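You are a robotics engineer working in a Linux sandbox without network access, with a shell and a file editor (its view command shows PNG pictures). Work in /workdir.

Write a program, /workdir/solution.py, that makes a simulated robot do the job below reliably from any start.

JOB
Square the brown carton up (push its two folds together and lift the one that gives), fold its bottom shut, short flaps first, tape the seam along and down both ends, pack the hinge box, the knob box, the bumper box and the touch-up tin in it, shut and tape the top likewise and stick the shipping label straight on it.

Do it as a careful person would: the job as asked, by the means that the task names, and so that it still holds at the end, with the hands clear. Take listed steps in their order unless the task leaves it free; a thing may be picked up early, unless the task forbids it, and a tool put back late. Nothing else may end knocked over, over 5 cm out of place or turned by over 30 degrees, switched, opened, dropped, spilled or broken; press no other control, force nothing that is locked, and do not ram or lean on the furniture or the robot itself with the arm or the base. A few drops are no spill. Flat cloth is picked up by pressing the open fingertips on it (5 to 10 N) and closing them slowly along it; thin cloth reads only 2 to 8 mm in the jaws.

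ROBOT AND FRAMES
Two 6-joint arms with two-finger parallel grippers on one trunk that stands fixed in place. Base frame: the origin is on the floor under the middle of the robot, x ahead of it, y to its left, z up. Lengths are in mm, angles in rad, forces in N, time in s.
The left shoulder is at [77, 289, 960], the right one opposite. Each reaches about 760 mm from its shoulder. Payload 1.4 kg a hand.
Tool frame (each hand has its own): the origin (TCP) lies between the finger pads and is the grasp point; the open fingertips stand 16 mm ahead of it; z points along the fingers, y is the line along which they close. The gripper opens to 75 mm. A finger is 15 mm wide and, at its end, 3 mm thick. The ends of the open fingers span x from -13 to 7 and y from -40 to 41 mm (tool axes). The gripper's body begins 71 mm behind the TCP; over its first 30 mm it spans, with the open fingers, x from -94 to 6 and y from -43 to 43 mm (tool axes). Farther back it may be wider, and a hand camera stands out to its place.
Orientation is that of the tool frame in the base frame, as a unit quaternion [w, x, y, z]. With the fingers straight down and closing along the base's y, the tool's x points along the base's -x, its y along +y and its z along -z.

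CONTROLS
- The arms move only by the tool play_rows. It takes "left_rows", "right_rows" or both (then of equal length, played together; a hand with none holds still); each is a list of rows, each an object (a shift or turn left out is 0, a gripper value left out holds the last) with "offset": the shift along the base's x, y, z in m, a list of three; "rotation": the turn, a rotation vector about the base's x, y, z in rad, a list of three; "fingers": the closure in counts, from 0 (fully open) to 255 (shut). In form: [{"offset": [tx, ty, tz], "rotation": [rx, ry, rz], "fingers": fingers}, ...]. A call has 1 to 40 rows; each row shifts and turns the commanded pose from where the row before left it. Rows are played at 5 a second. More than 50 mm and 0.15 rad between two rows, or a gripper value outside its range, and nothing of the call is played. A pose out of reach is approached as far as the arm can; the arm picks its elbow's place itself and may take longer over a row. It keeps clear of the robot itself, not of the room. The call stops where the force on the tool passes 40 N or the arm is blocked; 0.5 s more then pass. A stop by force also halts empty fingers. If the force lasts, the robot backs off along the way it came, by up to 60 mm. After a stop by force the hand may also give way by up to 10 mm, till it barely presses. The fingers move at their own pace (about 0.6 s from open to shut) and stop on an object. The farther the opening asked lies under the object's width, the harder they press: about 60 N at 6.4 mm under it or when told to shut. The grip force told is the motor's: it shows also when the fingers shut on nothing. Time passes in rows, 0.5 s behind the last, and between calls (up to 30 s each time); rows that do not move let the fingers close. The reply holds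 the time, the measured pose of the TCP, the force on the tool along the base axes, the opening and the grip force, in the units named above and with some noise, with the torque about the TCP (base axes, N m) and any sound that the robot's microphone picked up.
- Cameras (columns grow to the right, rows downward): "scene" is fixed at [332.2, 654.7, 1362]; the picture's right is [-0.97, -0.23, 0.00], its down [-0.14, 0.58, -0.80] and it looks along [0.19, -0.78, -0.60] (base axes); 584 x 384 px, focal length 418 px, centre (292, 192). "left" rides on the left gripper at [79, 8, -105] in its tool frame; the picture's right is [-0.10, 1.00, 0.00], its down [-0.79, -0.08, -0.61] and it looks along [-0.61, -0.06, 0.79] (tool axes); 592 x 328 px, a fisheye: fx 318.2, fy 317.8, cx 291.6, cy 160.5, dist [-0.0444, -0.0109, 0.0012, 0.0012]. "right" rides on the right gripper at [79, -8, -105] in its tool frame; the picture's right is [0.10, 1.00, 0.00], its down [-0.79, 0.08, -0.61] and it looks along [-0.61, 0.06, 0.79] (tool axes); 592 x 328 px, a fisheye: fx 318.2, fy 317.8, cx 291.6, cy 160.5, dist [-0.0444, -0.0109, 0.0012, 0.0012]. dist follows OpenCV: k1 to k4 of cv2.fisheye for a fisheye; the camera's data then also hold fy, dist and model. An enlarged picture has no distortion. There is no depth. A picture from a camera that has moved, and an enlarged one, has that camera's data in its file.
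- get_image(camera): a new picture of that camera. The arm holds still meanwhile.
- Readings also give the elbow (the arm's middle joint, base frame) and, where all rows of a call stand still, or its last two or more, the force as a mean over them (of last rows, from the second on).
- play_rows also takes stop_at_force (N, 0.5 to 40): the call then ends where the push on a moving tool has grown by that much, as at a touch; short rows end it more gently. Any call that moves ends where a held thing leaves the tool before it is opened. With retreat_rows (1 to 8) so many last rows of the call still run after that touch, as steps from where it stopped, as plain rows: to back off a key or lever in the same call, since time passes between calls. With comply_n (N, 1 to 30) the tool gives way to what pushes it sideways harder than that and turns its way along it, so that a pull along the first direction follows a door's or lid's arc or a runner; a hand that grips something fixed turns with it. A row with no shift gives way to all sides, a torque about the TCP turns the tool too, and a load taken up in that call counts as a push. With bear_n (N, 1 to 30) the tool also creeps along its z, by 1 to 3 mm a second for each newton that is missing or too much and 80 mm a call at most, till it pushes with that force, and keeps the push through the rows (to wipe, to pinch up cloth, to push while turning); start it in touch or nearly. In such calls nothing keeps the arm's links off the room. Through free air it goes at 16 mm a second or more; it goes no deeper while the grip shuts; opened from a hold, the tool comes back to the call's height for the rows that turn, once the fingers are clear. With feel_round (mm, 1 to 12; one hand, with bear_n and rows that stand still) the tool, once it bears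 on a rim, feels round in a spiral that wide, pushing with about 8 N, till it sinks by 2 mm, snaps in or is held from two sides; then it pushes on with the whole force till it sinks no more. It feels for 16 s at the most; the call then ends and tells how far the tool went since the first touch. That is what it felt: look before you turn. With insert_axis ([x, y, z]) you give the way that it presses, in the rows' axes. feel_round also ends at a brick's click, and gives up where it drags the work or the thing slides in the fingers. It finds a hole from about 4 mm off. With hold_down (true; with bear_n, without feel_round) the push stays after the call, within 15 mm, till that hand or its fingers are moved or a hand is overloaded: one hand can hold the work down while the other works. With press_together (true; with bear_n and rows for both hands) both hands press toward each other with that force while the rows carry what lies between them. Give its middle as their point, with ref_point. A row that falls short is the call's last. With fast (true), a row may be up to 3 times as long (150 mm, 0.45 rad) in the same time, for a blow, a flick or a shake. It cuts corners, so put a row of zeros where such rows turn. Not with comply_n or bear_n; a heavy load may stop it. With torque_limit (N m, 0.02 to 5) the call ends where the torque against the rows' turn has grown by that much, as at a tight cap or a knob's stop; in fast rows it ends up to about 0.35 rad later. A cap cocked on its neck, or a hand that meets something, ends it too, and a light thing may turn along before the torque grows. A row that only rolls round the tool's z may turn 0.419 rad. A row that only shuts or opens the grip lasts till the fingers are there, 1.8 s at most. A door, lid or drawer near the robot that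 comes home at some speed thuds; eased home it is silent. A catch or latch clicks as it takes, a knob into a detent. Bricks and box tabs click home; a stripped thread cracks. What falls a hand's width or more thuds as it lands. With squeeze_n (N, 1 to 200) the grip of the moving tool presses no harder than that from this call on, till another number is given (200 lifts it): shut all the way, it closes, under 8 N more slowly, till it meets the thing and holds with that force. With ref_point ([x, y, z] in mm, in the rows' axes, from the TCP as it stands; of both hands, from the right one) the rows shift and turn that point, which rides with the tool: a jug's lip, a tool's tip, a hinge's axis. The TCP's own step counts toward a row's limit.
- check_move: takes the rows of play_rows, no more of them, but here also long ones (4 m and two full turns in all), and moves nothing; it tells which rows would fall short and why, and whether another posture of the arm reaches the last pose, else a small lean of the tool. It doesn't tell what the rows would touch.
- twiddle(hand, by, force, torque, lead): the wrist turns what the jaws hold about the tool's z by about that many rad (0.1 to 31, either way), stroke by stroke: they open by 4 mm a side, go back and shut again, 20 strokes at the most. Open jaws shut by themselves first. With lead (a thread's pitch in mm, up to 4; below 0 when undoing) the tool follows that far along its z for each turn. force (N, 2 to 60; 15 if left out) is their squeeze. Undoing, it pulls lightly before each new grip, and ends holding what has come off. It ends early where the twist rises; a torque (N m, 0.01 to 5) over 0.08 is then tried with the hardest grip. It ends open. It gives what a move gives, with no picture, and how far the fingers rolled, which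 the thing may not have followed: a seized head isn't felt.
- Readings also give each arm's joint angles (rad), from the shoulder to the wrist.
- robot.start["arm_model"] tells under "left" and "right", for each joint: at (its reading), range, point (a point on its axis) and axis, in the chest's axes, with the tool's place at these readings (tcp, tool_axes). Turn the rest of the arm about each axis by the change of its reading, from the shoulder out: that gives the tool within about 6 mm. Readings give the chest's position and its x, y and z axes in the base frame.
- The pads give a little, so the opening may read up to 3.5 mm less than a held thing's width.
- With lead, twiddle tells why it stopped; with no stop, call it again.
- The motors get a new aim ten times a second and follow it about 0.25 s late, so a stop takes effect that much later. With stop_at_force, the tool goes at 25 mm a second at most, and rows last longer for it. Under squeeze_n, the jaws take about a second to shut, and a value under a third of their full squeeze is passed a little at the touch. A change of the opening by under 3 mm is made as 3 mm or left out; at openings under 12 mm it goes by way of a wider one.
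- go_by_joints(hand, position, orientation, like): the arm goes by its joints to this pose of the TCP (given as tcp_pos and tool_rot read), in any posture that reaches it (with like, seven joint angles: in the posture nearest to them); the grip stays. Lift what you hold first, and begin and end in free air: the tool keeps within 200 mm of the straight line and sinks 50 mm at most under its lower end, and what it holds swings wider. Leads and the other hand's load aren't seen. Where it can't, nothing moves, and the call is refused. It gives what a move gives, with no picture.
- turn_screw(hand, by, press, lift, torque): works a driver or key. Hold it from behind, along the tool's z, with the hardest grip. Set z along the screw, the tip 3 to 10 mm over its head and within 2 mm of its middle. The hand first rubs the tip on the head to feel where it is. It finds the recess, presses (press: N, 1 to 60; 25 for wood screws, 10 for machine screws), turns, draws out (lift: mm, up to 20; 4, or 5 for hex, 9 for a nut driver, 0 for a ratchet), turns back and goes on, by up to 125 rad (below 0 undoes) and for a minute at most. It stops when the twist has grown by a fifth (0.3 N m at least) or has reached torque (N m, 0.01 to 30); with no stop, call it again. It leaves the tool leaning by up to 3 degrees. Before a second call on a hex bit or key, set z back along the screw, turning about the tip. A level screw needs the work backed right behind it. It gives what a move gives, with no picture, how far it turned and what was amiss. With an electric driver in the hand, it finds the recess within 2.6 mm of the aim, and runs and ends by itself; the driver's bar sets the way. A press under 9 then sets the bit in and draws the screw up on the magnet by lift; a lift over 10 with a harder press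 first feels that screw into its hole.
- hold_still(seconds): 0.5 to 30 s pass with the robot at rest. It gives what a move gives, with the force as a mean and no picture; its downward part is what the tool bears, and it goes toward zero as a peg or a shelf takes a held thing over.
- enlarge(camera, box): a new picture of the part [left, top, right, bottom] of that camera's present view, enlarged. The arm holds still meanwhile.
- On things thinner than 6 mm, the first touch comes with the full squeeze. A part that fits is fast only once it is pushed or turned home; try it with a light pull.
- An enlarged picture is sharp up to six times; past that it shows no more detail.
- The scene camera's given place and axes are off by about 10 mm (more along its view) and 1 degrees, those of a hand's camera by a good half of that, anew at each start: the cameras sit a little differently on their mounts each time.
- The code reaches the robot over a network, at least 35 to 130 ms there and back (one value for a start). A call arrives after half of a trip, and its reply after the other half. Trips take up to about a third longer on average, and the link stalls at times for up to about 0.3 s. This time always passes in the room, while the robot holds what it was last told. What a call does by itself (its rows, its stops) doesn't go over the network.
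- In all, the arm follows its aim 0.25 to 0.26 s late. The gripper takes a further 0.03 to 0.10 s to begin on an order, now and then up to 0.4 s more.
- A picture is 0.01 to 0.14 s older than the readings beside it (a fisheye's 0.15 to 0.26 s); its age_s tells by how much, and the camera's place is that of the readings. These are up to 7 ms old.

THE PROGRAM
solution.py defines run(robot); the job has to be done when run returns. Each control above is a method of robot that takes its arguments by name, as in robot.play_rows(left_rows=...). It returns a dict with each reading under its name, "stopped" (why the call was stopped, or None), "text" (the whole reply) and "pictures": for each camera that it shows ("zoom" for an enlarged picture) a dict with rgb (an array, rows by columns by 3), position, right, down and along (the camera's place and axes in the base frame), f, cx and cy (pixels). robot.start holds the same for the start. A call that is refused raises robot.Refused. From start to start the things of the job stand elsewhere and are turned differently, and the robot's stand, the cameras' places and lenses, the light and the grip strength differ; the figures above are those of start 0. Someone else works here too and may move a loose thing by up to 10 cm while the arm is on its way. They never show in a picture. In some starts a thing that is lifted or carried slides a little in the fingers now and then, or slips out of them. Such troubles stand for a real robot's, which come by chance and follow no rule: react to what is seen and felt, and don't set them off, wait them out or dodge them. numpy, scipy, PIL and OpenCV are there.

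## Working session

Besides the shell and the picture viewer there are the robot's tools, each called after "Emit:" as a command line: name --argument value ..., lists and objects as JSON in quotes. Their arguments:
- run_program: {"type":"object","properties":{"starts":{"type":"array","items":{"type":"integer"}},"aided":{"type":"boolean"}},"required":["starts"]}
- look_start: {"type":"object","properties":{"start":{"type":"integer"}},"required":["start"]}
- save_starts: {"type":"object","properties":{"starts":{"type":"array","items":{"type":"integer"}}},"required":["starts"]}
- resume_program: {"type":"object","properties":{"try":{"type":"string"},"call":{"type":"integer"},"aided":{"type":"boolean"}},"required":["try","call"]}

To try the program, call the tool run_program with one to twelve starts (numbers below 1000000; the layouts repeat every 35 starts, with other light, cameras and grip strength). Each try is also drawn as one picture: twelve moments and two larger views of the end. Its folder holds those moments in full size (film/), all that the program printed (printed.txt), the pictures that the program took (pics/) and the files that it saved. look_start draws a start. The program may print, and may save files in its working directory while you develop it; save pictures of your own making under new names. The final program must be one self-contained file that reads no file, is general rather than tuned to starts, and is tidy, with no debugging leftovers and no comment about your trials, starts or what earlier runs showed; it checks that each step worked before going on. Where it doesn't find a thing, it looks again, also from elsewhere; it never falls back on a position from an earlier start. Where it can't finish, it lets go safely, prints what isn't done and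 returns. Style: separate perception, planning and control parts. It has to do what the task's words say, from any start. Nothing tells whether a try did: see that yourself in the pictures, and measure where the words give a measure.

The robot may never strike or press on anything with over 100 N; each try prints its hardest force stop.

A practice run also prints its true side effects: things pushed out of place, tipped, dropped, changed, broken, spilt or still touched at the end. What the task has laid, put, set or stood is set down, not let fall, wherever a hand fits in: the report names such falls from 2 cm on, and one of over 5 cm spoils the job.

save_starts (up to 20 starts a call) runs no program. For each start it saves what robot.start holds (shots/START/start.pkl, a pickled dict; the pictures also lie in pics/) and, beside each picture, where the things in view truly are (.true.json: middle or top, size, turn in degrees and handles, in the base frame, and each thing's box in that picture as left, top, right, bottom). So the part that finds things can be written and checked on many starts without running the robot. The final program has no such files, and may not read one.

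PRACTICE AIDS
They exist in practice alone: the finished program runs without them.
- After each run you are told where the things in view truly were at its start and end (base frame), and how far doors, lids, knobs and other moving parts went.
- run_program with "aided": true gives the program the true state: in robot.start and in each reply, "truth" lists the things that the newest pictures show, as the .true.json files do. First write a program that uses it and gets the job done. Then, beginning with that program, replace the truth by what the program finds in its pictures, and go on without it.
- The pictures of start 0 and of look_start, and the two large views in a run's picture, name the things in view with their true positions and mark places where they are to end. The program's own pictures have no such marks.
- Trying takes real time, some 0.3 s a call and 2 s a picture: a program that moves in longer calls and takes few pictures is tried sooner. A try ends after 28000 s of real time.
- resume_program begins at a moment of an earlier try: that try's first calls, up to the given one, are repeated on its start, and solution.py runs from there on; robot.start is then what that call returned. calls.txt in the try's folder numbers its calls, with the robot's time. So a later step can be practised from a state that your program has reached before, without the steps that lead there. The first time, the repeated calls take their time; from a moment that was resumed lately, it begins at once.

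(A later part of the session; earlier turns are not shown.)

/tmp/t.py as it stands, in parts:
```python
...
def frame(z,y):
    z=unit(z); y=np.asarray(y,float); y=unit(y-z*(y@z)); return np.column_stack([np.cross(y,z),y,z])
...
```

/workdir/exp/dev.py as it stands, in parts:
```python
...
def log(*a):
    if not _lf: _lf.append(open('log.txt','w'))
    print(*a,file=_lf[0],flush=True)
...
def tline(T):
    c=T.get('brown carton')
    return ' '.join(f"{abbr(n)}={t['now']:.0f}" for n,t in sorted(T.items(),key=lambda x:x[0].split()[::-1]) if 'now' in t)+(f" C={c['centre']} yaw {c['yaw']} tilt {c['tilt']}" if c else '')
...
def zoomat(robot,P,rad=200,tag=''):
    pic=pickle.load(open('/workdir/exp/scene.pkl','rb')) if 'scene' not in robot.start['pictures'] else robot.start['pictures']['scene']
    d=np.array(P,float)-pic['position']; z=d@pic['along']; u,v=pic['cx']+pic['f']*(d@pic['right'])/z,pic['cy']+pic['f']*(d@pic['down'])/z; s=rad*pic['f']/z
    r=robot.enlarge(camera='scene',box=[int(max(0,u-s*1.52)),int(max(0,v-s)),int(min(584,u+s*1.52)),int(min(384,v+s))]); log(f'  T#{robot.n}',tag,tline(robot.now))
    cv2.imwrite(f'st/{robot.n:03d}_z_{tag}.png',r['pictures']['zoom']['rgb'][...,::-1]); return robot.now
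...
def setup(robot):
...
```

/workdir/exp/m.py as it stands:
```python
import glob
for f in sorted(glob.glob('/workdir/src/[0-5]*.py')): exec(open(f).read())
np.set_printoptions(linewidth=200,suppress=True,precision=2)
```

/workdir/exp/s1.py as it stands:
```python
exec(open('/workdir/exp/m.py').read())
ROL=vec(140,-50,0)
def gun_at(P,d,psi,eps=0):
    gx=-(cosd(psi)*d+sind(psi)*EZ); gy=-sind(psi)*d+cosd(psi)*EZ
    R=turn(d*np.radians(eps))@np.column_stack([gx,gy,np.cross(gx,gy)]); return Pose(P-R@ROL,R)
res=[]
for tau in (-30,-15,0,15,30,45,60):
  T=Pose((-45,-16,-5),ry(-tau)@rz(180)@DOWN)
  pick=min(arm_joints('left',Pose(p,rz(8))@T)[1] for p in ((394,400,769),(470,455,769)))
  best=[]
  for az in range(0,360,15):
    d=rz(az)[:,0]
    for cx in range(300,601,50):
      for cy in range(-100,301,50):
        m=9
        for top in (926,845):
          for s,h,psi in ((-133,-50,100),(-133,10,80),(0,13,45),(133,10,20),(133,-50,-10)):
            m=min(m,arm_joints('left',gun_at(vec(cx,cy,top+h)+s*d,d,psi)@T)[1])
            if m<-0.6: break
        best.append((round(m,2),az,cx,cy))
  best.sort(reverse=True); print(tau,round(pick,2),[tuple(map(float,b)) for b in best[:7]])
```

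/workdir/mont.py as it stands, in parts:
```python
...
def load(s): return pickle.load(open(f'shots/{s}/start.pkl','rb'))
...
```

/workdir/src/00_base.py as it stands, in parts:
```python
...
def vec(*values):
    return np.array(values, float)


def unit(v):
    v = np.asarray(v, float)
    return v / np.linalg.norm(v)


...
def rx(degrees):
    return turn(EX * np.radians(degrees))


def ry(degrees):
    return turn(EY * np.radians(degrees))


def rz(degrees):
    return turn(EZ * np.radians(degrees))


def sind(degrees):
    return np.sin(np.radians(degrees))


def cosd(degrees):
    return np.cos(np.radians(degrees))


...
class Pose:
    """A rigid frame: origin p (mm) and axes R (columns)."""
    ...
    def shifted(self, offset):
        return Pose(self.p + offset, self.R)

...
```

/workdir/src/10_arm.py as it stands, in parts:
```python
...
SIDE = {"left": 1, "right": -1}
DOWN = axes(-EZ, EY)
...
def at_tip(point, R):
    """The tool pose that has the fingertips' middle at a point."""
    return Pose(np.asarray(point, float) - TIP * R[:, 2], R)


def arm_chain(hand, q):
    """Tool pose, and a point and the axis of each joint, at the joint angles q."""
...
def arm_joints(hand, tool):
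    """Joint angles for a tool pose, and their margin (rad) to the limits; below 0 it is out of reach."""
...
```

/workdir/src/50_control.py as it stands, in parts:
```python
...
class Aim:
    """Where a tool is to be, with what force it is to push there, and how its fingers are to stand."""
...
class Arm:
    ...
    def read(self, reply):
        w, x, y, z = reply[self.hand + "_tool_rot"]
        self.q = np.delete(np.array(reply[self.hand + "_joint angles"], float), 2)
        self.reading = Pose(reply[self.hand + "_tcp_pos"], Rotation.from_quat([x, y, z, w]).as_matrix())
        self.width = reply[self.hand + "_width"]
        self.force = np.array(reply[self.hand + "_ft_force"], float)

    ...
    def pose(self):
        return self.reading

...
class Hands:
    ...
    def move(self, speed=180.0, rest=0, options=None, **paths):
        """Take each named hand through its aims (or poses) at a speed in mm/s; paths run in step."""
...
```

View /workdir/v/a.png

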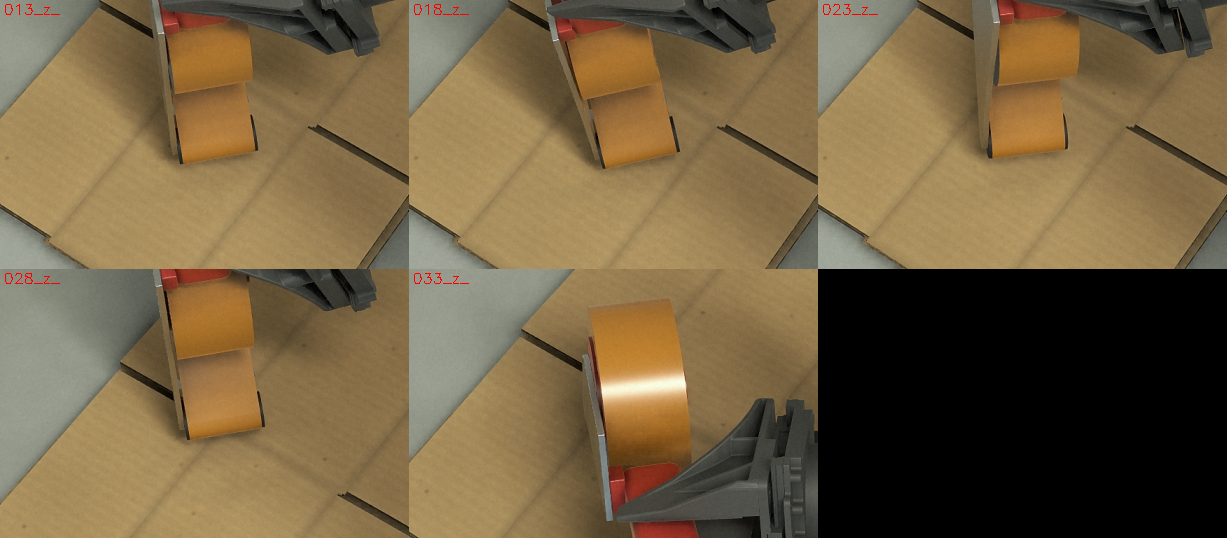

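```bash
cd /workdir
cat >> src/10_arm.py <<'E'
def spheres_along(start, end, radius, count):
    return np.column_stack([np.linspace(start, end, count), np.linspace(*np.broadcast_to(radius, 2), count)])


def placed(pose, spheres):
    return np.column_stack([pose(spheres[:, :3]), spheres[:, 3]])


def hand_spheres(width):
    """The gripper's bulk in the tool frame, as rows of x, y, z and radius."""
    parts = [spheres_along((-44, 0, -112), (-44, 0, -170), 33, 3), spheres_along((0, 0, -125), (70, 0, -122), 8, 5),
             [(90, 0, -118, 21)]]
    for side in (-1, 1):
        y = side * width / 2
        parts += [spheres_along((-1, y, 9), (-9, y + side * 6, -62), (7, 15), 5),
                  spheres_along((-14, y, -10), (-68, y + side * 6, -66), (8, 15), 5),
                  spheres_along((-10, side * 28, -86), (-78, side * 28, -86), 18, 4),
                  [(-44 + side * 34, 0, -86, 18)]]
    return np.vstack(parts)


def arm_spheres(hand, q, width):
    """The bulk of a whole arm in the base frame."""
    tool, (_, shoulder, elbow, wrist, knuckle, _), joint_axes = arm_chain(hand, q)
    motor = SIDE[hand] * joint_axes[4]
    crook = elbow + 60 * np.cross(unit(wrist - elbow), joint_axes[1])
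    return np.vstack([placed(tool, hand_spheres(width)), spheres_along(knuckle + 40 * motor, knuckle + 70 * motor, 34, 2),
                      spheres_along(wrist, knuckle + 50 * motor, (42, 34), 3), spheres_along(crook, wrist, 36, 7),
                      spheres_along(shoulder, elbow, 48, 6)])


def sphere_gap(a, b):
    return (np.linalg.norm(a[:, None, :3] - b[:, :3], axis=2) - a[:, 3:] - b[:, 3]).min()


def box_gap(spheres, pose, size):
    """Least distance between spheres and a box with its middle at a pose."""
    beyond = np.abs((spheres[:, :3] - pose.p) @ pose.R) - np.asarray(size) / 2
    return (np.linalg.norm(np.maximum(beyond, 0), axis=1) + np.minimum(beyond.max(1), 0) - spheres[:, 3]).min()


E
cat > exp/s3.py <<'E'
exec(open('/workdir/exp/s1.py').read().split('res=')[0])
GUN=np.vstack([spheres_along((-145,-16,0),(-35,-16,0),18,5),[(32,7,0,58),(140,-50,14,15),(140,-50,-14,15),(100,-30,0,30)]])
out=[]
for tau in (10,20,30,40):
  T=Pose((-75,-16,-3),ry(-tau)@DOWN)
  for az in range(0,360,10):
    d=rz(az)[:,0]
    for cx in range(350,551,50):
      for cy in range(-50,301,50):
        m=9; S={}
        for top in (930,849):
          for s,h,psi in ((-145,-45,88),(-133,10,80),(-50,12,75),(0,12,50),(133,10,45),(140,-50,40),(140,-50,62)):
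            G=gun_at(vec(cx,cy,top+h)+s*d,d,psi); q,mm=arm_joints('left',G@T); m=min(m,mm)
            if m<0.05: break
            S[top,s,psi]=np.vstack([arm_spheres('left',q,22),placed(G,GUN)])
          if m<0.05: break
        if m<0.05: continue
        res=[]
        for top in (930,849):
          for sh,keys in ((90,[k for k in S if k[0]==top and k[1]<=-50]),(-85,[k for k in S if k[0]==top and k[1]>=0])):
            L=np.vstack([S[k] for k in keys]); best=(-99,)
            for yaw in range(0,121,20):
              for pit in (30,45,60,75):
                for roll in (-90,0,90):
                  R=rz(yaw)@ry(pit-90)@DOWN@rz(roll)
                  q,mm=arm_joints('right',at_tip(vec(cx,cy,top)+sh*d,R))
                  if mm<0.1: continue
                  A=arm_spheres('right',q,20)
                  if box_gap(A[A[:,3]>12],Pose((cx,cy,top-50),rz(az)),(244,174,100))<5: continue
                  best=max(best,(round(sphere_gap(A,L)),yaw,pit,roll))
            res.append(best)
        out.append((min(r[0] for r in res),round(float(m),2),tau,az,cx,cy,res))
print(len(out),sorted(set(o[3] for o in out)))
for o in sorted(out,key=lambda o:-min(o[0]/200,o[1]))[:14]: print(o)
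E
time python3 exp/s3.py
```

```text
0 []
real	0m1.252s
user	0m1.299s
sys	0m0.074s
```

```bash
cd /workdir && cat > exp/s4.py <<'E'
exec(open('/workdir/exp/s1.py').read().split('res=')[0])
K=[(top,)+k for top in (930,849) for k in ((-145,-45,88),(-133,10,80),(0,12,50),(133,10,45),(140,-50,40),(140,-50,62))]
for flip in (0,180):
 for hand in SIDE:
  for tau in (-30,-15,0,10,20,30,40,50):
    T=Pose((-75 if not flip else -50,-16,-3),ry(-tau)@rz(flip)@DOWN); best=[]
    for az in range(0,360,10):
      d=rz(az)[:,0]
      P=[gun_at(vec(0,0,top+h)+s*d,d,psi)@T for top,s,h,psi in K]
      for cx in range(350,601,50):
        for cy in range(-100,351,50):
          w=(9,)
          for k,p in zip(K,P):
            q,m=arm_joints(hand,p.shifted([cx,cy,0]))
            if m<w[0]: w=(round(float(m),2),az,cx,cy,k,list(map(float,q.round(2))))
            if m<-0.4: break
          best.append(w)
    b=max(best)
    if b[0]>-0.3: print(flip,hand,tau,b,sum(x[0]>0.12 for x in best))
E
time python3 exp/s4.py
```

```text
0 left 10 (-0.08, 160, 400, 350, (930, 140, -50, 40), [0.52, -0.99, 2.8, 1.61, 3.03, -0.41]) 0
0 left 20 (-0.2, 140, 500, 250, (849, 140, -50, 40), [-0.1, -0.72, 3.25, -0.71, 2.06, -2.12]) 0
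0 left 30 (-0.2, 100, 350, 0, (930, -145, -45, 88), [1.26, 1.08, 0.24, 1.56, 2.6, -1.84]) 0
0 right 10 (-0.23, 200, 350, 0, (849, 140, -50, 40), [0.49, -0.46, 3.28, -0.86, 0.29, 1.88]) 0
0 right 20 (-0.25, 190, 350, 0, (930, 140, -50, 62), [0.75, -0.84, 2.67, 0.18, 0.79, 2.31]) 0
0 right 30 (-0.21, 190, 350, 0, (849, 140, -50, 62), [0.83, -0.83, 2.86, 0.1, 1.0, 2.27]) 0
180 left -30 (0.13, 60, 600, -100, (849, 140, -50, 62), [0.32, 1.12, 1.4, -1.41, 1.63, 0.52]) 1
180 left -15 (0.4, 60, 600, -50, (849, 140, -50, 62), [0.19, 0.92, 1.55, -1.13, 1.36, 0.55]) 35
180 left 0 (0.6, 80, 600, 200, (849, 140, -50, 40), [-0.47, 0.84, 1.67, -0.93, 0.92, 0.87]) 261
180 left 10 (0.72, 90, 550, 250, (849, 140, -50, 40), [-0.67, 0.61, 1.94, -0.82, 0.77, 0.76]) 301
180 left 20 (0.65, 100, 500, 250, (930, 140, -50, 40), [-0.81, 0.14, 2.09, -0.31, 0.69, 0.63]) 239
180 left 30 (0.52, 120, 450, 350, (849, 140, -50, 40), [-1.22, 0.14, 2.31, -0.22, 0.55, 0.36]) 158
180 left 40 (0.43, 80, 400, 150, (849, 140, -50, 40), [-0.64, 0.42, 1.78, 0.57, 0.46, -0.15]) 76
180 left 50 (0.21, 80, 350, 100, (930, -133, 10, 80), [0.97, 0.3, 0.94, 1.27, 1.94, 0.73]) 13
180 right -30 (0.17, 150, 400, 300, (849, 140, -50, 40), [1.47, 1.4, 0.87, -1.02, 1.57, -0.94]) 4
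180 right -15 (0.42, 150, 400, 250, (849, -145, -45, 88), [0.67, 0.94, 1.46, -1.11, 1.19, 0.07]) 57
180 right 0 (0.62, 130, 500, 50, (849, 140, -50, 40), [1.31, 0.85, 1.64, -0.92, 2.19, -0.87]) 165
180 right 10 (0.72, 150, 350, 100, (849, 140, -50, 40), [1.72, 0.62, 1.94, -0.82, 2.37, -0.76]) 148
180 right 20 (0.61, 150, 350, 100, (930, 140, -50, 40), [1.73, 0.5, 1.61, -0.17, 2.49, -0.6]) 91
180 right 30 (0.5, 150, 350, 0, (849, 140, -50, 40), [1.78, 0.36, 2.01, -0.12, 2.61, -0.32]) 50
180 right 40 (0.41, 140, 350, -100, (930, 140, -50, 40), [1.72, 0.29, 1.62, 0.92, 2.69, 0.22]) 18
180 right 50 (0.2, 150, 350, -100, (930, -133, 10, 80), [0.24, 0.31, 0.93, 1.27, 1.19, -0.74]) 2
real	0m7.041s
user	0m7.157s
sys	0m0.076s
```

```bash
cd /workdir && sed -i 's/for tau in (10,20,30,40):/for tau in (0,15,30):/; s/T=Pose((-75,-16,-3),ry(-tau)@DOWN)/T=Pose((-50,-16,-3),ry(-tau)@rz(180)@DOWN)/; s/range(0,360,10)/range(0,180,15)/; s/range(-50,301,50)/range(0,201,50)/; s/range(350,551,50)/range(400,551,50)/' exp/s3.py && cat >> exp/s3.py <<'E'
for az in sorted(set(o[3] for o in out)):
    print(az,[o[:3]+o[4:6] for o in sorted([o for o in out if o[3]==az],key=lambda o:-min(o[0]/200,o[1]))[:4]])
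E
sed -i 's/\[:14\]: print/[:8]: print/' exp/s3.py; time python3 exp/s3.py
```

```text
203 [15, 30, 45, 60, 75, 90, 105, 120]
(54, 0.27, 0, 30, 400, 50, [(54, 100, 30, 0), (67, 40, 30, 0), (54, 100, 30, 0), (67, 40, 30, 0)])
(49, 0.43, 0, 30, 400, 0, [(49, 100, 30, 0), (67, 40, 30, 0), (54, 100, 30, 0), (67, 40, 30, 0)])
(24, 0.29, 0, 45, 400, 100, [(24, 100, 30, 0), (68, 40, 30, 0), (27, 100, 30, 0), (68, 40, 30, 0)])
(24, 0.31, 15, 45, 400, 100, [(24, 100, 30, 0), (68, 40, 30, 0), (27, 100, 30, 0), (68, 40, 30, 0)])
(23, 0.13, 0, 30, 400, 100, [(23, 80, 30, 0), (67, 40, 30, 0), (54, 100, 30, 0), (67, 40, 30, 0)])
(67, 0.1, 0, 15, 400, 50, [(67, 100, 30, 0), (68, 20, 30, 0), (67, 100, 30, 0), (68, 20, 30, 0)])
(20, 0.18, 0, 30, 450, 100, [(20, 80, 30, 0), (67, 40, 30, 0), (20, 80, 30, 0), (67, 40, 30, 0)])
(49, 0.1, 15, 30, 400, 0, [(49, 100, 30, 0), (67, 40, 30, 0), (54, 100, 30, 0), (67, 40, 30, 0)])
15 [(67, 0.1, 0, 400, 50), (67, 0.08, 0, 400, 0), (67, 0.07, 0, 400, 100)]
30 [(54, 0.27, 0, 400, 50), (49, 0.43, 0, 400, 0), (23, 0.13, 0, 400, 100), (20, 0.18, 0, 450, 100)]
45 [(24, 0.29, 0, 400, 100), (24, 0.31, 15, 400, 100), (18, 0.46, 0, 400, 50), (18, 0.4, 15, 400, 50)]
60 [(-25, 0.32, 0, 400, 100), (-25, 0.44, 15, 400, 100), (-25, 0.37, 30, 400, 100), (-31, 0.35, 30, 450, 0)]
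75 [(-29, 0.18, 30, 500, 50), (-30, 0.43, 30, 400, 50), (-33, 0.1, 30, 450, 0), (-34, 0.32, 30, 450, 50)]
90 [(2, 0.1, 30, 400, 50), (-10, 0.36, 30, 400, 100), (-18, 0.24, 30, 450, 100), (-23, 0.1, 30, 500, 100)]
105 [(13, 0.13, 30, 450, 150), (11, 0.18, 15, 450, 150), (7, 0.08, 15, 450, 100), (5, 0.06, 15, 400, 150)]
120 [(7, 0.16, 30, 400, 200), (0, 0.09, 15, 500, 200)]
real	0m36.269s
user	0m33.236s
sys	0m3.215s
```

```bash
cd /workdir && sed -i 's/\[0-5\]/[0-8]/' mk exp/m.py
cat > exp/e10.py <<'E'
def lying(robot):
    c=robot.T['brown carton']; R=rz(c['yaw']+90); return Pose(vec(c['centre'][0],c['centre'][1],740)+120*R[:,1],R)
def run(robot):
    robot,H=setup(robot); Z=lambda: zoomat(robot,[430,50,850],250)
    L=lying(robot); w=36
    def fork(a,force=(0,0,0),out=0.,drop=None):
        tilt=np.interp(a,(15,60,90,150),(27,45,45,20)); R=rx(tilt)@DOWN
        r=172-np.interp(a,(15,50,90,150),(0,12,25,19))
        P=vec(0,-240-r*cosd(a)-2*sind(a),r*sind(a))
        return Aim(L@at_tip(P+w/2*R[:,1]-out*R[:,2],R),L.R@vec(*force),w)
    def stop(f,tilt=45,dy=0,dz=0): return Aim(L@at_tip([0,5+dy,dz],rx(-tilt)@DOWN),L.R@vec(0,-f*0.6,-(5+f*0.2)*(dz==0)),0)
    H.move(left=stop(0,10,18,80))
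    H.move(left=stop(0,10,18,1),speed=60)
    H.move(left=stop(0,10,-45,1),speed=50)
    H.move(left=stop(0,40,-40,0),speed=100); Z(); L=lying(robot)
    a=fork(0); H.move(right=Aim(a.pose.shifted([0,-15,90]),fingers=w),left=stop(0,42))
    H.move(right=Aim(a.pose.shifted([0,-15,0]),(0,0,-2)),speed=60)
    H.move(left=stop(8,42),right=[fork(0),fork(0,(0,8,0))],speed=50)
    H.move(right=fork(11,(0,8,0)),speed=50); Z()
    for f in (14,18,21,24,5):
        H.move(left=stop(f,42),right=fork(11,(0,f,0)),speed=50); log(tline(robot.now))
    H.move(right=[fork(a,(0,3*cosd(a)+1,-3*sind(a))) for a in range(20,101,10)],speed=60); Z()
    H.move(right=fork(105,(0,0,-5)),speed=60); log(tline(robot.now))
    H.move(left=[stop(0,50,50,50),stop(0,50,130,130)],speed=80); Z()
    H.move(right=[fork(a,(0,4*cosd(a)+1,-5)) for a in (115,125,135,146)],speed=60); Z()
    H.move(right=[fork(a,(0,0,-f)) for a,f in ((135,4),(120,3),(105,2),(90,0))]+[fork(85,out=50)],speed=60); Z()
E
./mk e10
```

```text
TIGHT (19, 'left') -0.33 -0.55 1.20 0.63 1.86 0.86 -0.76 [425. 422. 880.]
TIGHT (21, 'right') -0.23 0.79 1.36 0.24 1.26 1.31 0.82 [425. 171. 847.]
TIGHT (23, 'right') -0.23 0.79 1.36 0.24 1.26 1.31 0.82 [425. 171. 847.]
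dry ok, rows 140
```

```bash
cd /workdir && python3 - <<'E'
import json,glob,pickle
import numpy as np
for s in range(35):
    T={}
    for f in glob.glob(f'shots/{s}/pics/*.true.json')+glob.glob(f'shots/{s+35}/pics/*.true.json'):
        for t in json.load(open(f))['things']: T[t['name']]=t
    f=lambda n:('%4.0f %4.0f %4.0f'%(*T[n]['centre'][:2],T[n]['yaw'])) if n in T else ' '*14
    print('%2d'%s,'|'.join(f(n) for n in('brown carton','hinge box','knob box','bumper box')),'|',f('touch-up tin')[:9],'|',f('shipping label'),'|',f('red tape gun').strip())
E
```

```text
 0  475  155  -90| 370 -215    0| 487 -203   99| 526 -333   43 |  624 -376 |  665 -260  -90 | 
 1  414  207  -80| 363 -149  140| 392 -285  -51| 626 -260  -65 |  396 -381 |  644 -140  -87 | 
 2  406  231 -100| 303 -149 -165| 581  -60  -48| 452 -286   20 |  343 -253 |  632 -204  -91 | 
 3  464  142 -103| 415 -220 -132| 307 -166  161| 368 -339   54 |  559 -402 |  603 -248 -105 | 
 4  436  286  -91| 661   69   80| 325 -275 -120| 569  -33  172 |  426 -254 |  664 -146 -101 | 
 5  496  195 -106| 342 -330   -6| 496 -353  -99| 572 -178  147 |  665 -100 |  665 -210  -90 | 
 6               | 398 -164 -179| 624 -304  169| 534 -143    2 |  565 -229 |  715 -210  -90 | 
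 7  421  194 -104| 390 -149   23| 534 -113 -119| 337 -381 -127 |  407 -282 |  531 -333  -88 | 
 8  425  155  -90| 325 -199 -158| 343 -383  -12| 368 -297  104 |  454 -314 |  615 -260  -90 | 444  402    5
 9  413  203  -86| 447 -140   25| 557 -145   28| 562 -360  -42 |  389 -241 |  693 -214  -76 | 
10  420  218  -75| 343 -146   91| 453 -341  -60| 481 -135 -108 |  457 -232 |  676 -267  -80 | 
11               | 580 -326  -18| 464 -151  -88| 601  -64   96 |  342 -342 |  615 -210  -90 | 
12               | 384 -140   46| 246 -306  170| 578  -13 -106 |  439 -305 |  565 -210  -90 | 394  452    5
13               | 390 -180    8| 338 -271   88| 499 -214 -174 |  434 -313 |  624 -183  -91 | 
14  525  105  -90| 575 -438  -21| 442 -261   44| 561 -321  -11 |  714  -90 |  715 -310  -90 | 
15  444   97 -117| 470 -348  -82| 356 -307  165| 571 -119 -101 |  267 -326 |  613 -241  -92 | 
16               | 337 -120    1| 299 -332   34| 463 -212  -94 |  276 -219 |  615 -210  -90 | 
17  456  155  -89| 476 -197 -139| 567 -355  106| 702  -87  -73 |  372 -322 |  665 -210  -90 | 
18  505  252  -95| 411 -233   97| 634 -291 -151| 481  -88  -49 |  603 -154 |  769 -168  -90 | 
19               | 335 -154  -26| 402 -302  -16| 523 -165  -15 |  393 -387 |  613 -248  -89 | 
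20  372  197  -80| 393 -162  168| 392 -357  179| 603  -41  100 |  603   62 |  641 -207  -98 | 468  454   12
21  435  286  -12| 595    6    2| 492  -90   -2| 387   12  -23 |  601 -130 |  709  -84 -108 | 
22               | 423 -132   36| 522  -55  100| 737  -73  -17 |  513 -281 |  660 -196 -114 | 
23               | 470 -238  140| 313 -402  -53| 612 -104   46 |  495 -385 |  615 -260  -90 | 
24  508  333 -101| 492  -31   58| 416 -205  -93| 583 -232  -72 |  607 -121 |  756 -130 -112 | 
25               | 341 -150  -26| 317 -294  -60| 453 -165  148 |  420 -259 |  600 -188  -88 | 
26               | 475 -230   84| 270 -336  -23| 269 -457   55 |  589 -216 |  481 -411  -62 | 
27  414  209  -62| 472 -150    4| 355 -258  130| 581 -160   99 |  470 -270 |  667 -198  -83 | 
28  502  199  -72| 601 -407   10| 575 -127    0| 569 -233  -24 |  494 -345 |  775 -266  -99 | 
29  333   79    5| 403 -323   72| 277 -330 -132| 605 -409    2 |  419 -182 |  521 -299  -70 | 
30  305   67  -73| 405 -286  -78| 298 -416  -33| 601 -123 -134 |  396 -403 |  521 -417  -56 | 
31  504  267 -106| 495 -125  -89| 382 -194 -162| 631  -40  109 |  630 -286 |  715 -171  -87 | 
32  455  199  -86| 508 -151 -164| 369 -141 -148| 606 -339   18 |  477 -362 |  726 -201  -90 | 
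33               | 373 -181 -131| 472 -236  108| 588 -369   29 |  388 -373 |  664 -202  -76 | 
34  425  155  -90| 325 -193   79| 382 -297 -169| 625 -124  127 |  510 -313 |  615 -260  -90 | 
```

```bash
cd /workdir && sed -i 's/(27,45,45,20)); R=rx(tilt)@DOWN/(27,45,45,24)); R=rx(tilt)@ry(-np.interp(a,(60,150),(0,25)))@DOWN/; s/stop(0,50,130,130)/Aim(L@at_tip([-30,130,170],rx(-30)@ry(-20)@DOWN))/' exp/e10.py; ./mk e10
```

```text
dry ok, rows 140
```

Emit:
run_program --starts '[8]' --aided true

```text
start 8: the program ran to its end; ended at 41 s after 24 calls; force stops 2, the hardest at 47 N; side effects: parcel gun on the floor; parcel right is still touched; parcel back is still touched; picture: runs/021_start8/film.png
truly, at the start (base frame, mm): brown carton middle [425.0, 155.0, 742.0], turned -90.0 degrees; hinge box middle [325.0, -199.0, 762.0], turned -158.0 degrees; brown carton inside top [380.0, 155.0, 828.0], turned -90.0 degrees; knob box middle [343.0, -383.0, 765.0], turned -12.0 degrees; bumper box middle [368.0, -297.0, 754.0], turned 104.0 degrees; touch-up tin middle [454.0, -314.0, 758.0], turned -143.0 degrees; shipping label middle [615.0, -260.0, 815.0], turned -90.0 degrees; brown carton front bottom flap middle [331.0, 155.0, 742.0], turned to 0.0 degrees (shut 90.0, open 0.0); brown carton left bottom flap middle [335.0, 190.0, 749.0], turned to 0.0 degrees (shut 90.0, open 0.0); brown carton back bottom flap middle [331.0, -15.0, 752.0], turned to 0.0 degrees (shut 90.0, open 0.0); brown carton left wall middle [425.0, 190.0, 749.0], turned to 2.0 degrees (shut 90.0, open 0.0); brown carton back wall middle [425.0, -15.0, 752.0], turned to 178.0 degrees (shut 90.0, open 0.0); brown carton front top flap middle [519.0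, 155.0, 742.0], turned to 0.0 degrees (shut 90.0, open 0.0); brown carton left top flap middle [515.0, 190.0, 749.0], turned to 0.0 degrees (shut 90.0, open 0.0); brown carton back top flap middle [519.0, -15.0, 752.0], turned to 0.0 degrees (shut 90.0, open 0.0); red tape gun middle [444.0, 402.0, 769.0], turned 5.0 degrees
truly, at the end (base frame, mm): hinge box middle [324.0, -204.0, 762.0], turned -162.0 degrees; brown carton inside top [377.0, 304.0, 869.0], turned -91.0 degrees; knob box middle [343.0, -383.0, 765.0], turned -12.0 degrees; bumper box middle [368.0, -297.0, 754.0], turned 104.0 degrees; touch-up tin middle [454.0, -314.0, 758.0], turned -143.0 degrees; shipping label middle [615.0, -260.0, 815.0], turned -90.0 degrees; brown carton right wall middle [419.0, 85.0, 880.0], turned to 6.1 degrees (shut 90.0, open 0.0); brown carton back wall middle [420.0, 123.0, 878.0], turned to 173.9 degrees (shut 90.0, open 0.0); brown carton right bottom flap middle [329.0, 86.0, 877.0], turned to -0.0 degrees (shut 90.0, open 0.0); brown carton back bottom flap middle [326.0, 124.0, 875.0], turned to -0.9 degrees (shut 90.0, open 0.0); brown carton back top flap middle [513.0, 122.0, 882.0], turned to 0.0 degrees (shut 90.0, open 0.0); brown carton left wall middle [425.0, 307.0, 789.0], turned to 6.1 degrees (shut 90.0, open 0.0); brown carton left bottom flap middle [335.0, 309.0, 786.0], turned to -1.1 degrees (shut 90.0, open 0.0); brown carton front bottom flap middle [330.0, 271.0, 788.0], turned to 1.7 degrees (shut 90.0, open 0.0); brown carton left top flap middle [514.0, 307.0, 792.0], turned to 0.0 degrees (shut 90.0, open 0.0); brown carton front top flap middle [518.0, 269.0, 795.0], turned to 0.2 degrees (shut 90.0, open 0.0)
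truly, parts that move: brown carton front bottom flap turns from 90 (shut) to 0 (open) degrees: 0 at the start, 0 to 4.5 on the way, 1.7 at the end; brown carton left bottom flap turns from 90 (shut) to 0 (open) degrees: 0 at the start, -4 to 0 on the way, -1.1 at the end; brown carton back bottom flap turns from 90 (shut) to 0 (open) degrees: 0 at the start, -0.9 to 0 on the way, -0.9 at the end; brown carton left wall turns from 90 (shut) to 0 (open) degrees: 2 at the start, 2 to 19.4 on the way, 6.1 at the end; brown carton back wall turns from 90 (shut) to 0 (open) degrees: 178 at the start, 160.6 to 178 on the way, 173.9 at the end; brown carton front top flap turns from 90 (shut) to 0 (open) degrees: 0 at the start, 0 to 0.2 on the way, 0.2 at the end; brown carton left top flap turns from 90 (shut) to 0 (open) degrees: 0 at the start, 0 to 0 on the way, 0 at the end; brown carton back top flap turns from 90 (shut) to 0 (open) degrees: 0 at the start, 0 to 0 on the way, 0 at the end
```

```bash
cd /workdir && ./last . 3 0.65 | sed 's/[BFLR][BT]F=-*0 //g'
```

```text
runs/021_start8/
#1 t2.2 l aim [425. 298. 820.] err [-1.2  3.4 -4. ] [0.5 0.5 1.2] F [-6.4 -1.4  0.3] w 0.0
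#2 t4.2 l aim [425. 298. 741.] err [-4.8  2.6 -3. ] [-0.2  0.9  0.3] F [-0.3  0.   2.3] w 0.0
#3 t6.3 l aim [425. 235. 741.] err [-3.2  4.6 -0.9] [ 0.4  0.6 -0. ] F [ 0.9  2.6 -0.9] w 0.0
#4 t8.3 l aim [425. 240. 740.] err [-6.   6.6 -4.1] [1.7 2.  0.2] F [-5.5 -0.6  6.8] w 0.0
  T#5  BW=178 LW=2 C=[426.0, 122.0, 742.0] yaw -89.0 tilt 0
#6 t10.0 r aim [ 430.8 -168.9  838.2] err [-3.  -6.2 -8.2] [-1.5  1.3 -0.9] F [-6.8 -0.8 -0.5] w 36.0
#6 t10.0 l aim [423.8 247.  740. ] err [-5.2  1.3 -3.8] [ 1.   1.6 -0.5] F [-3.8 -2.6  4.5] w 0.0
#7 t12.2 r aim [ 430.8 -168.9  748.2] err [-7.7 -3.3 -2.3] [-0.1  1.4 -0.1] F [ 0.1 -0.4  6.1] w 36.0
#8 t13.8 l aim [423.8 247.  740. ] err [-5.9 -1.7 -3.9] [ 0.6  1.3 -1. ] F [-3.1  2.1  4.9] w 0.0
#8 t13.8 r aim [ 430.8 -153.9  748.2] err [-6.3  7.7 -1.3] [0.8 1.1 0.3] F [-4.5 -7.1  2.4] w 36.5
#9 t15.3 r aim [ 430.8 -151.1  781. ] err [ 0.9  6.6 -0.2] [ 1.2 -0.3  0.2] F [ 0.  -6.5 -4.8] w 36.5
  T#10  BW=178 LW=2 C=[428.0, 123.0, 751.0] yaw -88.0 tilt 5
#11 t16.4 l aim [423.8 247.  740. ] err [-5.7 -2.5 -4.2] [ 0.4  1.4 -0.9] F [-0.3  5.7  7.3] w 0.0
#11 t16.4 r aim [ 430.8 -151.1  781. ] err [0.6 8.8 2.9] [ 1.5 -0.2  0. ] F [  0.6 -11.8  -4.2] w 36.8
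BW=178 LW=2 C=[428.0, 123.0, 752.0] yaw -88.0 tilt 5
#12 t17.3 l aim [423.8 247.  740. ] err [-5.9 -2.9 -4.1] [ 0.2  1.4 -0.9] F [-0.3 10.3 10.3] w 0.0
#12 t17.3 r aim [ 430.8 -151.1  781. ] err [ 2.  10.6  5.3] [ 1.8 -0.4  0.1] F [ -1.5 -15.6  -3.1] w 37.1
BW=178 LW=2 C=[428.0, 124.0, 753.0] yaw -88.0 tilt 5
#13 t18.1 l aim [423.8 247.  740. ] err [-6.2 -0.8 -4. ] [ 0.   1.5 -0.6] F [-1.1 12.3  9.9] w 0.0
#13 t18.1 r aim [ 430.8 -151.1  781. ] err [ 2.4 14.7  9.6] [ 2.7 -0.5  0.1] F [  3.1 -16.6  -2.5] w 37.1
BW=178 LW=2 C=[429.0, 127.0, 754.0] yaw -88.0 tilt 6
#14 t18.9 l aim [423.8 247.  740. ] err [-5.9  0.2 -4.2] [-0.1  1.4 -0.6] F [-1.3 13.4  9. ] w 0.0
#14 t18.9 r aim [ 430.8 -151.1  781. ] err [ 0.8 25.2 16.2] [ 4.9 -0.3  0.2] F [  0.7 -17.6  -1.2] w 37.4
BW=176 LW=4 C=[428.0, 129.0, 757.0] yaw -88.0 tilt 7
#15 t21.0 l aim [423.8 247.  740. ] err [-5.5  3.5 -3.9] [ 0.   1.3 -0.3] F [-3.4  3.6  7.4] w 0.0
#15 t21.0 r aim [ 430.8 -151.1  781. ] err [ 2.3 25.4 28.4] [ 5.4 -0.3 -0.1] F [-1.  -1.1  0.9] w 36.8
BW=169 LW=11 C=[429.0, 129.0, 756.0] yaw -88.0 tilt 7
  STOP 16 stopped in row 27 (right hand): the force on the tool passed its limit at 46 N (the readings are from after the stop); the commanded pose is
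  TEXT 16 stopped in row 27 (right hand): the force on the tool passed its limit at 46 N (the readings are from after the stop); the commanded pose is
#16 t27.2 r aim [427.8 -24.1 912.9] err [0. 0. 0.] [0. 0. 0.] F [-0.3 -1.   0.8] w 34.5
  T#17  BW=162 LW=18 C=[426.0, 140.0, 794.0] yaw -89.0 tilt 26
  STOP 18 stopped in row 7 (right hand): the force on the tool passed its limit at 47 N (the readings are from after the stop); the commanded pose is 
  TEXT 18 stopped in row 7 (right hand): the force on the tool passed its limit at 47 N (the readings are from after the stop); the commanded pose is 
#18 t29.4 r aim [436.1 -17.6 917.7] err [0. 0. 0.] [0. 0. 0.] F [-0.9 -0.9 -1.2] w 36.2
BW=161 LW=19 C=[427.0, 145.0, 795.0] yaw -88.0 tilt 26
#19 t33.0 l aim [391.6 371.4 910. ] err [ 0.3 -3.  -2.2] [-0.2  0.2 -0.2] F [4.6 3.2 1.1] w 0.0
  T#20  BW=162 LW=18 C=[430.0, 150.0, 795.0] yaw -89.0 tilt 27
#21 t37.4 r aim [425.6 143.6 833.1] err [-16.7  31.9  30.8] [11.3  6.3  3.5] F [-4.9 -7.5  6.3] w 38.3
  T#22  FBF=4 LBF=-4 BW=178 LW=2 C=[419.0, 381.0, 793.0] yaw -94.0 tilt 24
  STOP 23 stopped in row 10 (right hand): the held thing left the tool; the commanded pose is now the measured one
  TEXT 23 heard: thud, thud
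  TEXT 23 stopped in row 10 (right hand): the held thing left the tool; the commanded pose is now the measured one
#23 t40.5 r aim [422.8  66.2 879.4] err [0. 0. 0.] [0. 0. 0.] F [ 1.5  0.5 -0.3] w 36.2
  T#24  BBF=-1 FBF=2 LBF=-1 BW=174 LW=6 C=[424.0, 270.0, 791.0] yaw -91.0 tilt 23
```

View /workdir/v/a.png

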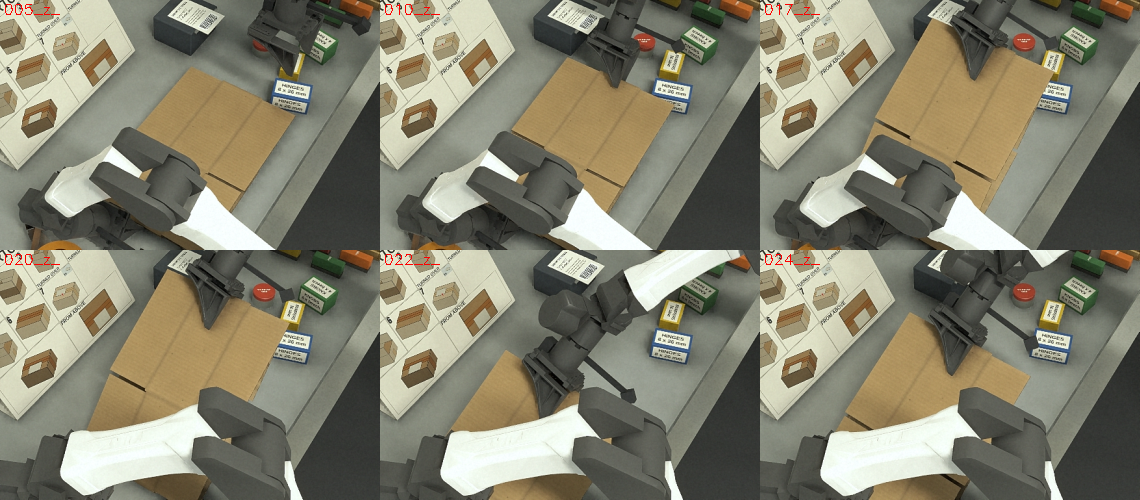

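```bash
cd /workdir
python3 - <<'E'
s=open('exp/e10.py').read()
s=s.replace("L=lying(robot); w=36","L=lying(robot)")
s=s.replace("        r=172-np.interp(a,(15,50,90,150),(0,12,25,19))","        r=172-np.interp(a,(15,50,90,150),(0,16,22,19)); w=np.interp(a,(80,100),(0,36))")
s=s.replace("fingers=w),left","fingers=0),left").replace("(0,3*cosd(a)+1,-3*sind(a))","(0,2*cosd(a)+2,0)")
s=s.replace("    H.move(left=[stop(0,50,50,50)","    if not globals().get('DRY') and robot.T['left wall']['now']<90: return\n    H.move(left=[stop(0,50,50,50)")
open('exp/e10.py','w').write(s)
E
./mk e10
```

```text
dry ok, rows 140
```

Emit:
run_program --starts '[8]' --aided true

```text
start 8: the program ran to its end; ended at 28 s after 18 calls; force stops 0; side effects: parcel right is still touched; parcel left is still touched; picture: runs/022_start8/film.png
truly, at the start (base frame, mm): brown carton middle [425.0, 155.0, 742.0], turned -90.0 degrees; hinge box middle [325.0, -199.0, 762.0], turned -158.0 degrees; brown carton inside top [380.0, 155.0, 828.0], turned -90.0 degrees; knob box middle [343.0, -383.0, 765.0], turned -12.0 degrees; bumper box middle [368.0, -297.0, 754.0], turned 104.0 degrees; touch-up tin middle [454.0, -314.0, 758.0], turned -143.0 degrees; shipping label middle [615.0, -260.0, 815.0], turned -90.0 degrees; brown carton front bottom flap middle [331.0, 155.0, 742.0], turned to 0.0 degrees (shut 90.0, open 0.0); brown carton left bottom flap middle [335.0, 190.0, 749.0], turned to 0.0 degrees (shut 90.0, open 0.0); brown carton back bottom flap middle [331.0, -15.0, 752.0], turned to 0.0 degrees (shut 90.0, open 0.0); brown carton left wall middle [425.0, 190.0, 749.0], turned to 2.0 degrees (shut 90.0, open 0.0); brown carton back wall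 middle [425.0, -15.0, 752.0], turned to 178.0 degrees (shut 90.0, open 0.0); brown carton front top flap middle [519.0, 155.0, 742.0], turned to 0.0 degrees (shut 90.0, open 0.0); brown carton left top flap middle [515.0, 190.0, 749.0], turned to 0.0 degrees (shut 90.0, open 0.0); brown carton back top flap middle [519.0, -15.0, 752.0], turned to 0.0 degrees (shut 90.0, open 0.0); red tape gun middle [444.0, 402.0, 769.0], turned 5.0 degrees
truly, at the end (base frame, mm): brown carton middle [433.0, 159.0, 819.0], turned -89.0 degrees; hinge box middle [324.0, -203.0, 762.0], turned -161.0 degrees; brown carton inside top [390.0, 214.0, 887.0], turned -89.0 degrees; knob box middle [343.0, -383.0, 765.0], turned -12.0 degrees; bumper box middle [368.0, -297.0, 754.0], turned 104.0 degrees; touch-up tin middle [454.0, -314.0, 758.0], turned -143.0 degrees; shipping label middle [615.0, -260.0, 815.0], turned -90.0 degrees; brown carton left wall middle [433.0, 213.0, 820.0], turned to 21.9 degrees (shut 90.0, open 0.0); brown carton right wall middle [435.0, 25.0, 971.0], turned to 21.9 degrees (shut 90.0, open 0.0); brown carton back wall middle [436.0, 80.0, 972.0], turned to 158.1 degrees (shut 90.0, open 0.0); brown carton right bottom flap middle [345.0, 26.0, 973.0], turned to -0.0 degrees (shut 90.0, open 0.0); brown carton left bottom flap middle [343.0, 214.0, 822.0], turned to -0.0 degrees (shut 90.0, open 0.0); brown carton back bottom flap middle [342.0, 81.0, 974.0], turned to -0.0 degrees (shut 90.0, open 0.0); brown carton left top flap middle [523.0, 213.0, 818.0], turned to 0.0 degrees (shut 90.0, open 0.0); brown carton right top flap middle [525.0, 25.0, 969.0], turned to -0.1 degrees (shut 90.0, open 0.0); red tape gun middle [444.0, 402.0, 769.0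], turned 5.0 degrees
truly, parts that move: brown carton front bottom flap turns from 90 (shut) to 0 (open) degrees: 0 at the start, 0 to 0.3 on the way, 0.2 at the end; brown carton left bottom flap turns from 90 (shut) to 0 (open) degrees: 0 at the start, 0 to 0 on the way, -0 at the end; brown carton back bottom flap turns from 90 (shut) to 0 (open) degrees: 0 at the start, 0 to 0 on the way, -0 at the end; brown carton left wall turns from 90 (shut) to 0 (open) degrees: 2 at the start, 2 to 23.4 on the way, 21.9 at the end; brown carton back wall turns from 90 (shut) to 0 (open) degrees: 178 at the start, 156.6 to 178 on the way, 158.1 at the end; brown carton front top flap turns from 90 (shut) to 0 (open) degrees: 0 at the start, 0 to 0.2 on the way, 0.2 at the end; brown carton left top flap turns from 90 (shut) to 0 (open) degrees: 0 at the start, 0 to 0 on the way, 0 at the end; brown carton back top flap turns from 90 (shut) to 0 (open) degrees: 0 at the start, 0 to 0 on the way, 0 at the end
```

```bash
cd /workdir && ./last . 3 0.65 | sed 's/[BFLR][BT]F=-*0 //g' | grep -v ' l aim' | tail -n +6
```

```text
#9 t15.2 r aim [ 426.  -166.2  772.8] err [-1.   5.  -0.2] [ 1.  -0.2  0.2] F [-1.1 -6.9 -3.5] w 0.0
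  T#10  BW=178 LW=2 C=[429.0, 125.0, 752.0] yaw -89.0 tilt 5
#11 t16.3 r aim [ 426.  -166.2  772.8] err [-0.6  6.8  2.5] [ 1.2 -0.1  0.2] F [ -0.6 -13.4  -3.1] w 0.0
BW=178 LW=2 C=[429.0, 125.0, 752.0] yaw -89.0 tilt 5
#12 t17.3 r aim [ 426.  -166.2  772.8] err [-0.5  9.8  4.8] [2.  0.  0.4] F [ -1.7 -16.4  -3. ] w 0.0
BW=178 LW=2 C=[430.0, 127.0, 753.0] yaw -89.0 tilt 5
#13 t18.1 r aim [ 426.  -166.2  772.8] err [-0.8 14.1  8.1] [ 2.8 -0.   0.7] F [  0.2 -17.5  -3. ] w 0.0
BW=178 LW=2 C=[432.0, 131.0, 754.0] yaw -89.0 tilt 6
#14 t18.8 r aim [ 426.  -166.2  772.8] err [ 0.  17.8 12.1] [ 3.9 -0.2  0.7] F [  0.7 -19.6  -1.9] w 0.0
BW=178 LW=2 C=[433.0, 133.0, 755.0] yaw -89.0 tilt 6
#15 t20.8 r aim [ 426.  -166.2  772.8] err [ 0.6 17.9 18.2] [ 3.5 -0.3  0.2] F [-0.8 -2.5 -1.2] w 0.0
BW=166 LW=14 C=[433.0, 133.0, 747.0] yaw -89.0 tilt 2
#16 t26.9 r aim [426.   40.6 900.1] err [-3.1  1.7  0.6] [0.9 0.6 0.6] F [-6.4 -5.1  0.1] w 35.7
  T#17  BW=157 LW=23 RW=23 C=[434.0, 160.0, 821.0] yaw -88.0 tilt 41
#18 t28.0 r aim [426.   53.9 897.1] err [ -7.8 -12.7 -27.4] [-3.6  2.6 -0.3] F [-4.5 -3.9 -0.7] w 35.7
BW=158 LW=22 RW=22 C=[433.0, 159.0, 819.0] yaw -89.0 tilt 40
```

```bash
cd /workdir && python3 - <<'E'
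s=open('exp/e10.py').read()
s=s.replace("(15,60,90,150),(27,45,45,24)","(15,70,100,150),(14,10,42,24)").replace("(15,50,90,150),(0,16,22,19)); w=np.interp(a,(80,100)","(15,50,90,150),(0,10,20,19)); w=np.interp(a,(90,105)")
s=s.replace("(0,2*cosd(a)+2,0)","(0,5*cosd(a)+2*sind(a),min(0,2*cosd(a)-4*sind(a)))")
s=s.replace("for f in (14,18,21,24,5):","for f in (14,14,18,18,8):").replace("speed=50); log(tline","speed=50,rest=4); log(tline")
open('exp/e10.py','w').write(s)
E
./mk e10
```

```text
dry ok, rows 163
```

Emit:
run_program --starts '[8]' --aided true

```text
start 8: the program ran to its end; ended at 44 s after 24 calls; force stops 0; side effects: none; picture: runs/023_start8/film.png
truly, at the start (base frame, mm): brown carton middle [425.0, 155.0, 742.0], turned -90.0 degrees; hinge box middle [325.0, -199.0, 762.0], turned -158.0 degrees; brown carton inside top [380.0, 155.0, 828.0], turned -90.0 degrees; knob box middle [343.0, -383.0, 765.0], turned -12.0 degrees; bumper box middle [368.0, -297.0, 754.0], turned 104.0 degrees; touch-up tin middle [454.0, -314.0, 758.0], turned -143.0 degrees; shipping label middle [615.0, -260.0, 815.0], turned -90.0 degrees; brown carton front bottom flap middle [331.0, 155.0, 742.0], turned to 0.0 degrees (shut 90.0, open 0.0); brown carton left bottom flap middle [335.0, 190.0, 749.0], turned to 0.0 degrees (shut 90.0, open 0.0); brown carton back bottom flap middle [331.0, -15.0, 752.0], turned to 0.0 degrees (shut 90.0, open 0.0); brown carton left wall middle [425.0, 190.0, 749.0], turned to 2.0 degrees (shut 90.0, open 0.0); brown carton back wall middle [425.0, -15.0, 752.0], turned to 178.0 degrees (shut 90.0, open 0.0); brown carton front top flap middle [519.0, 155.0, 742.0], turned to 0.0 degrees (shut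 90.0, open 0.0); brown carton left top flap middle [515.0, 190.0, 749.0], turned to 0.0 degrees (shut 90.0, open 0.0); brown carton back top flap middle [519.0, -15.0, 752.0], turned to 0.0 degrees (shut 90.0, open 0.0); red tape gun middle [444.0, 402.0, 769.0], turned 5.0 degrees
truly, at the end (base frame, mm): hinge box middle [324.0, -204.0, 762.0], turned -162.0 degrees; brown carton inside top [366.0, 250.0, 828.0], turned -91.0 degrees; knob box middle [343.0, -383.0, 765.0], turned -12.0 degrees; bumper box middle [368.0, -297.0, 754.0], turned 104.0 degrees; touch-up tin middle [454.0, -314.0, 758.0], turned -143.0 degrees; shipping label middle [615.0, -260.0, 815.0], turned -90.0 degrees; brown carton left wall middle [412.0, 301.0, 794.0], turned to 35.2 degrees (shut 90.0, open 0.0); brown carton left bottom flap middle [322.0, 303.0, 794.0], turned to 0.5 degrees (shut 90.0, open 0.0); red tape gun middle [444.0, 411.0, 769.0], turned 3.0 degrees; brown carton left top flap middle [502.0, 299.0, 794.0], turned to 0.0 degrees (shut 90.0, open 0.0); brown carton back wall middle [408.0, 111.0, 844.0], turned to 144.8 degrees (shut 90.0, open 0.0); brown carton right wall middle [407.0, 59.0, 791.0], turned to 35.2 degrees (shut 90.0, open 0.0); brown carton back top flap middle [502.0, 109.0, 844.0], turned to 0.0 degrees (shut 90.0, open 0.0); brown carton right top flap middle [497.0, 57.0, 791.0], turned to -0.0 degrees (shut 90.0, open 0.0); brown carton back bottom flap middle [314.0, 112.0, 844.0], turned to 0.2 degrees (shut 90.0, open 0.0); brown carton right bottom flap middle [317.0, 61.0, 791.0], turned to -0.0 degrees (shut 90.0, open 0.0)
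truly, parts that move: brown carton front bottom flap turns from 90 (shut) to 0 (open) degrees: 0 at the start, 0 to 1.1 on the way, 1 at the end; brown carton left bottom flap turns from 90 (shut) to 0 (open) degrees: 0 at the start, 0 to 0.5 on the way, 0.5 at the end; brown carton back bottom flap turns from 90 (shut) to 0 (open) degrees: 0 at the start, 0 to 0.2 on the way, 0.2 at the end; brown carton left wall turns from 90 (shut) to 0 (open) degrees: 2 at the start, 2 to 103.4 on the way, 35.2 at the end; brown carton back wall turns from 90 (shut) to 0 (open) degrees: 178 at the start, 76.6 to 178 on the way, 144.8 at the end; brown carton front top flap turns from 90 (shut) to 0 (open) degrees: 0 at the start, 0 to 1.1 on the way, 1.1 at the end; brown carton left top flap turns from 90 (shut) to 0 (open) degrees: 0 at the start, 0 to 0 on the way, 0 at the end; brown carton back top flap turns from 90 (shut) to 0 (open) degrees: 0 at the start, 0 to 0 on the way, 0 at the end
```

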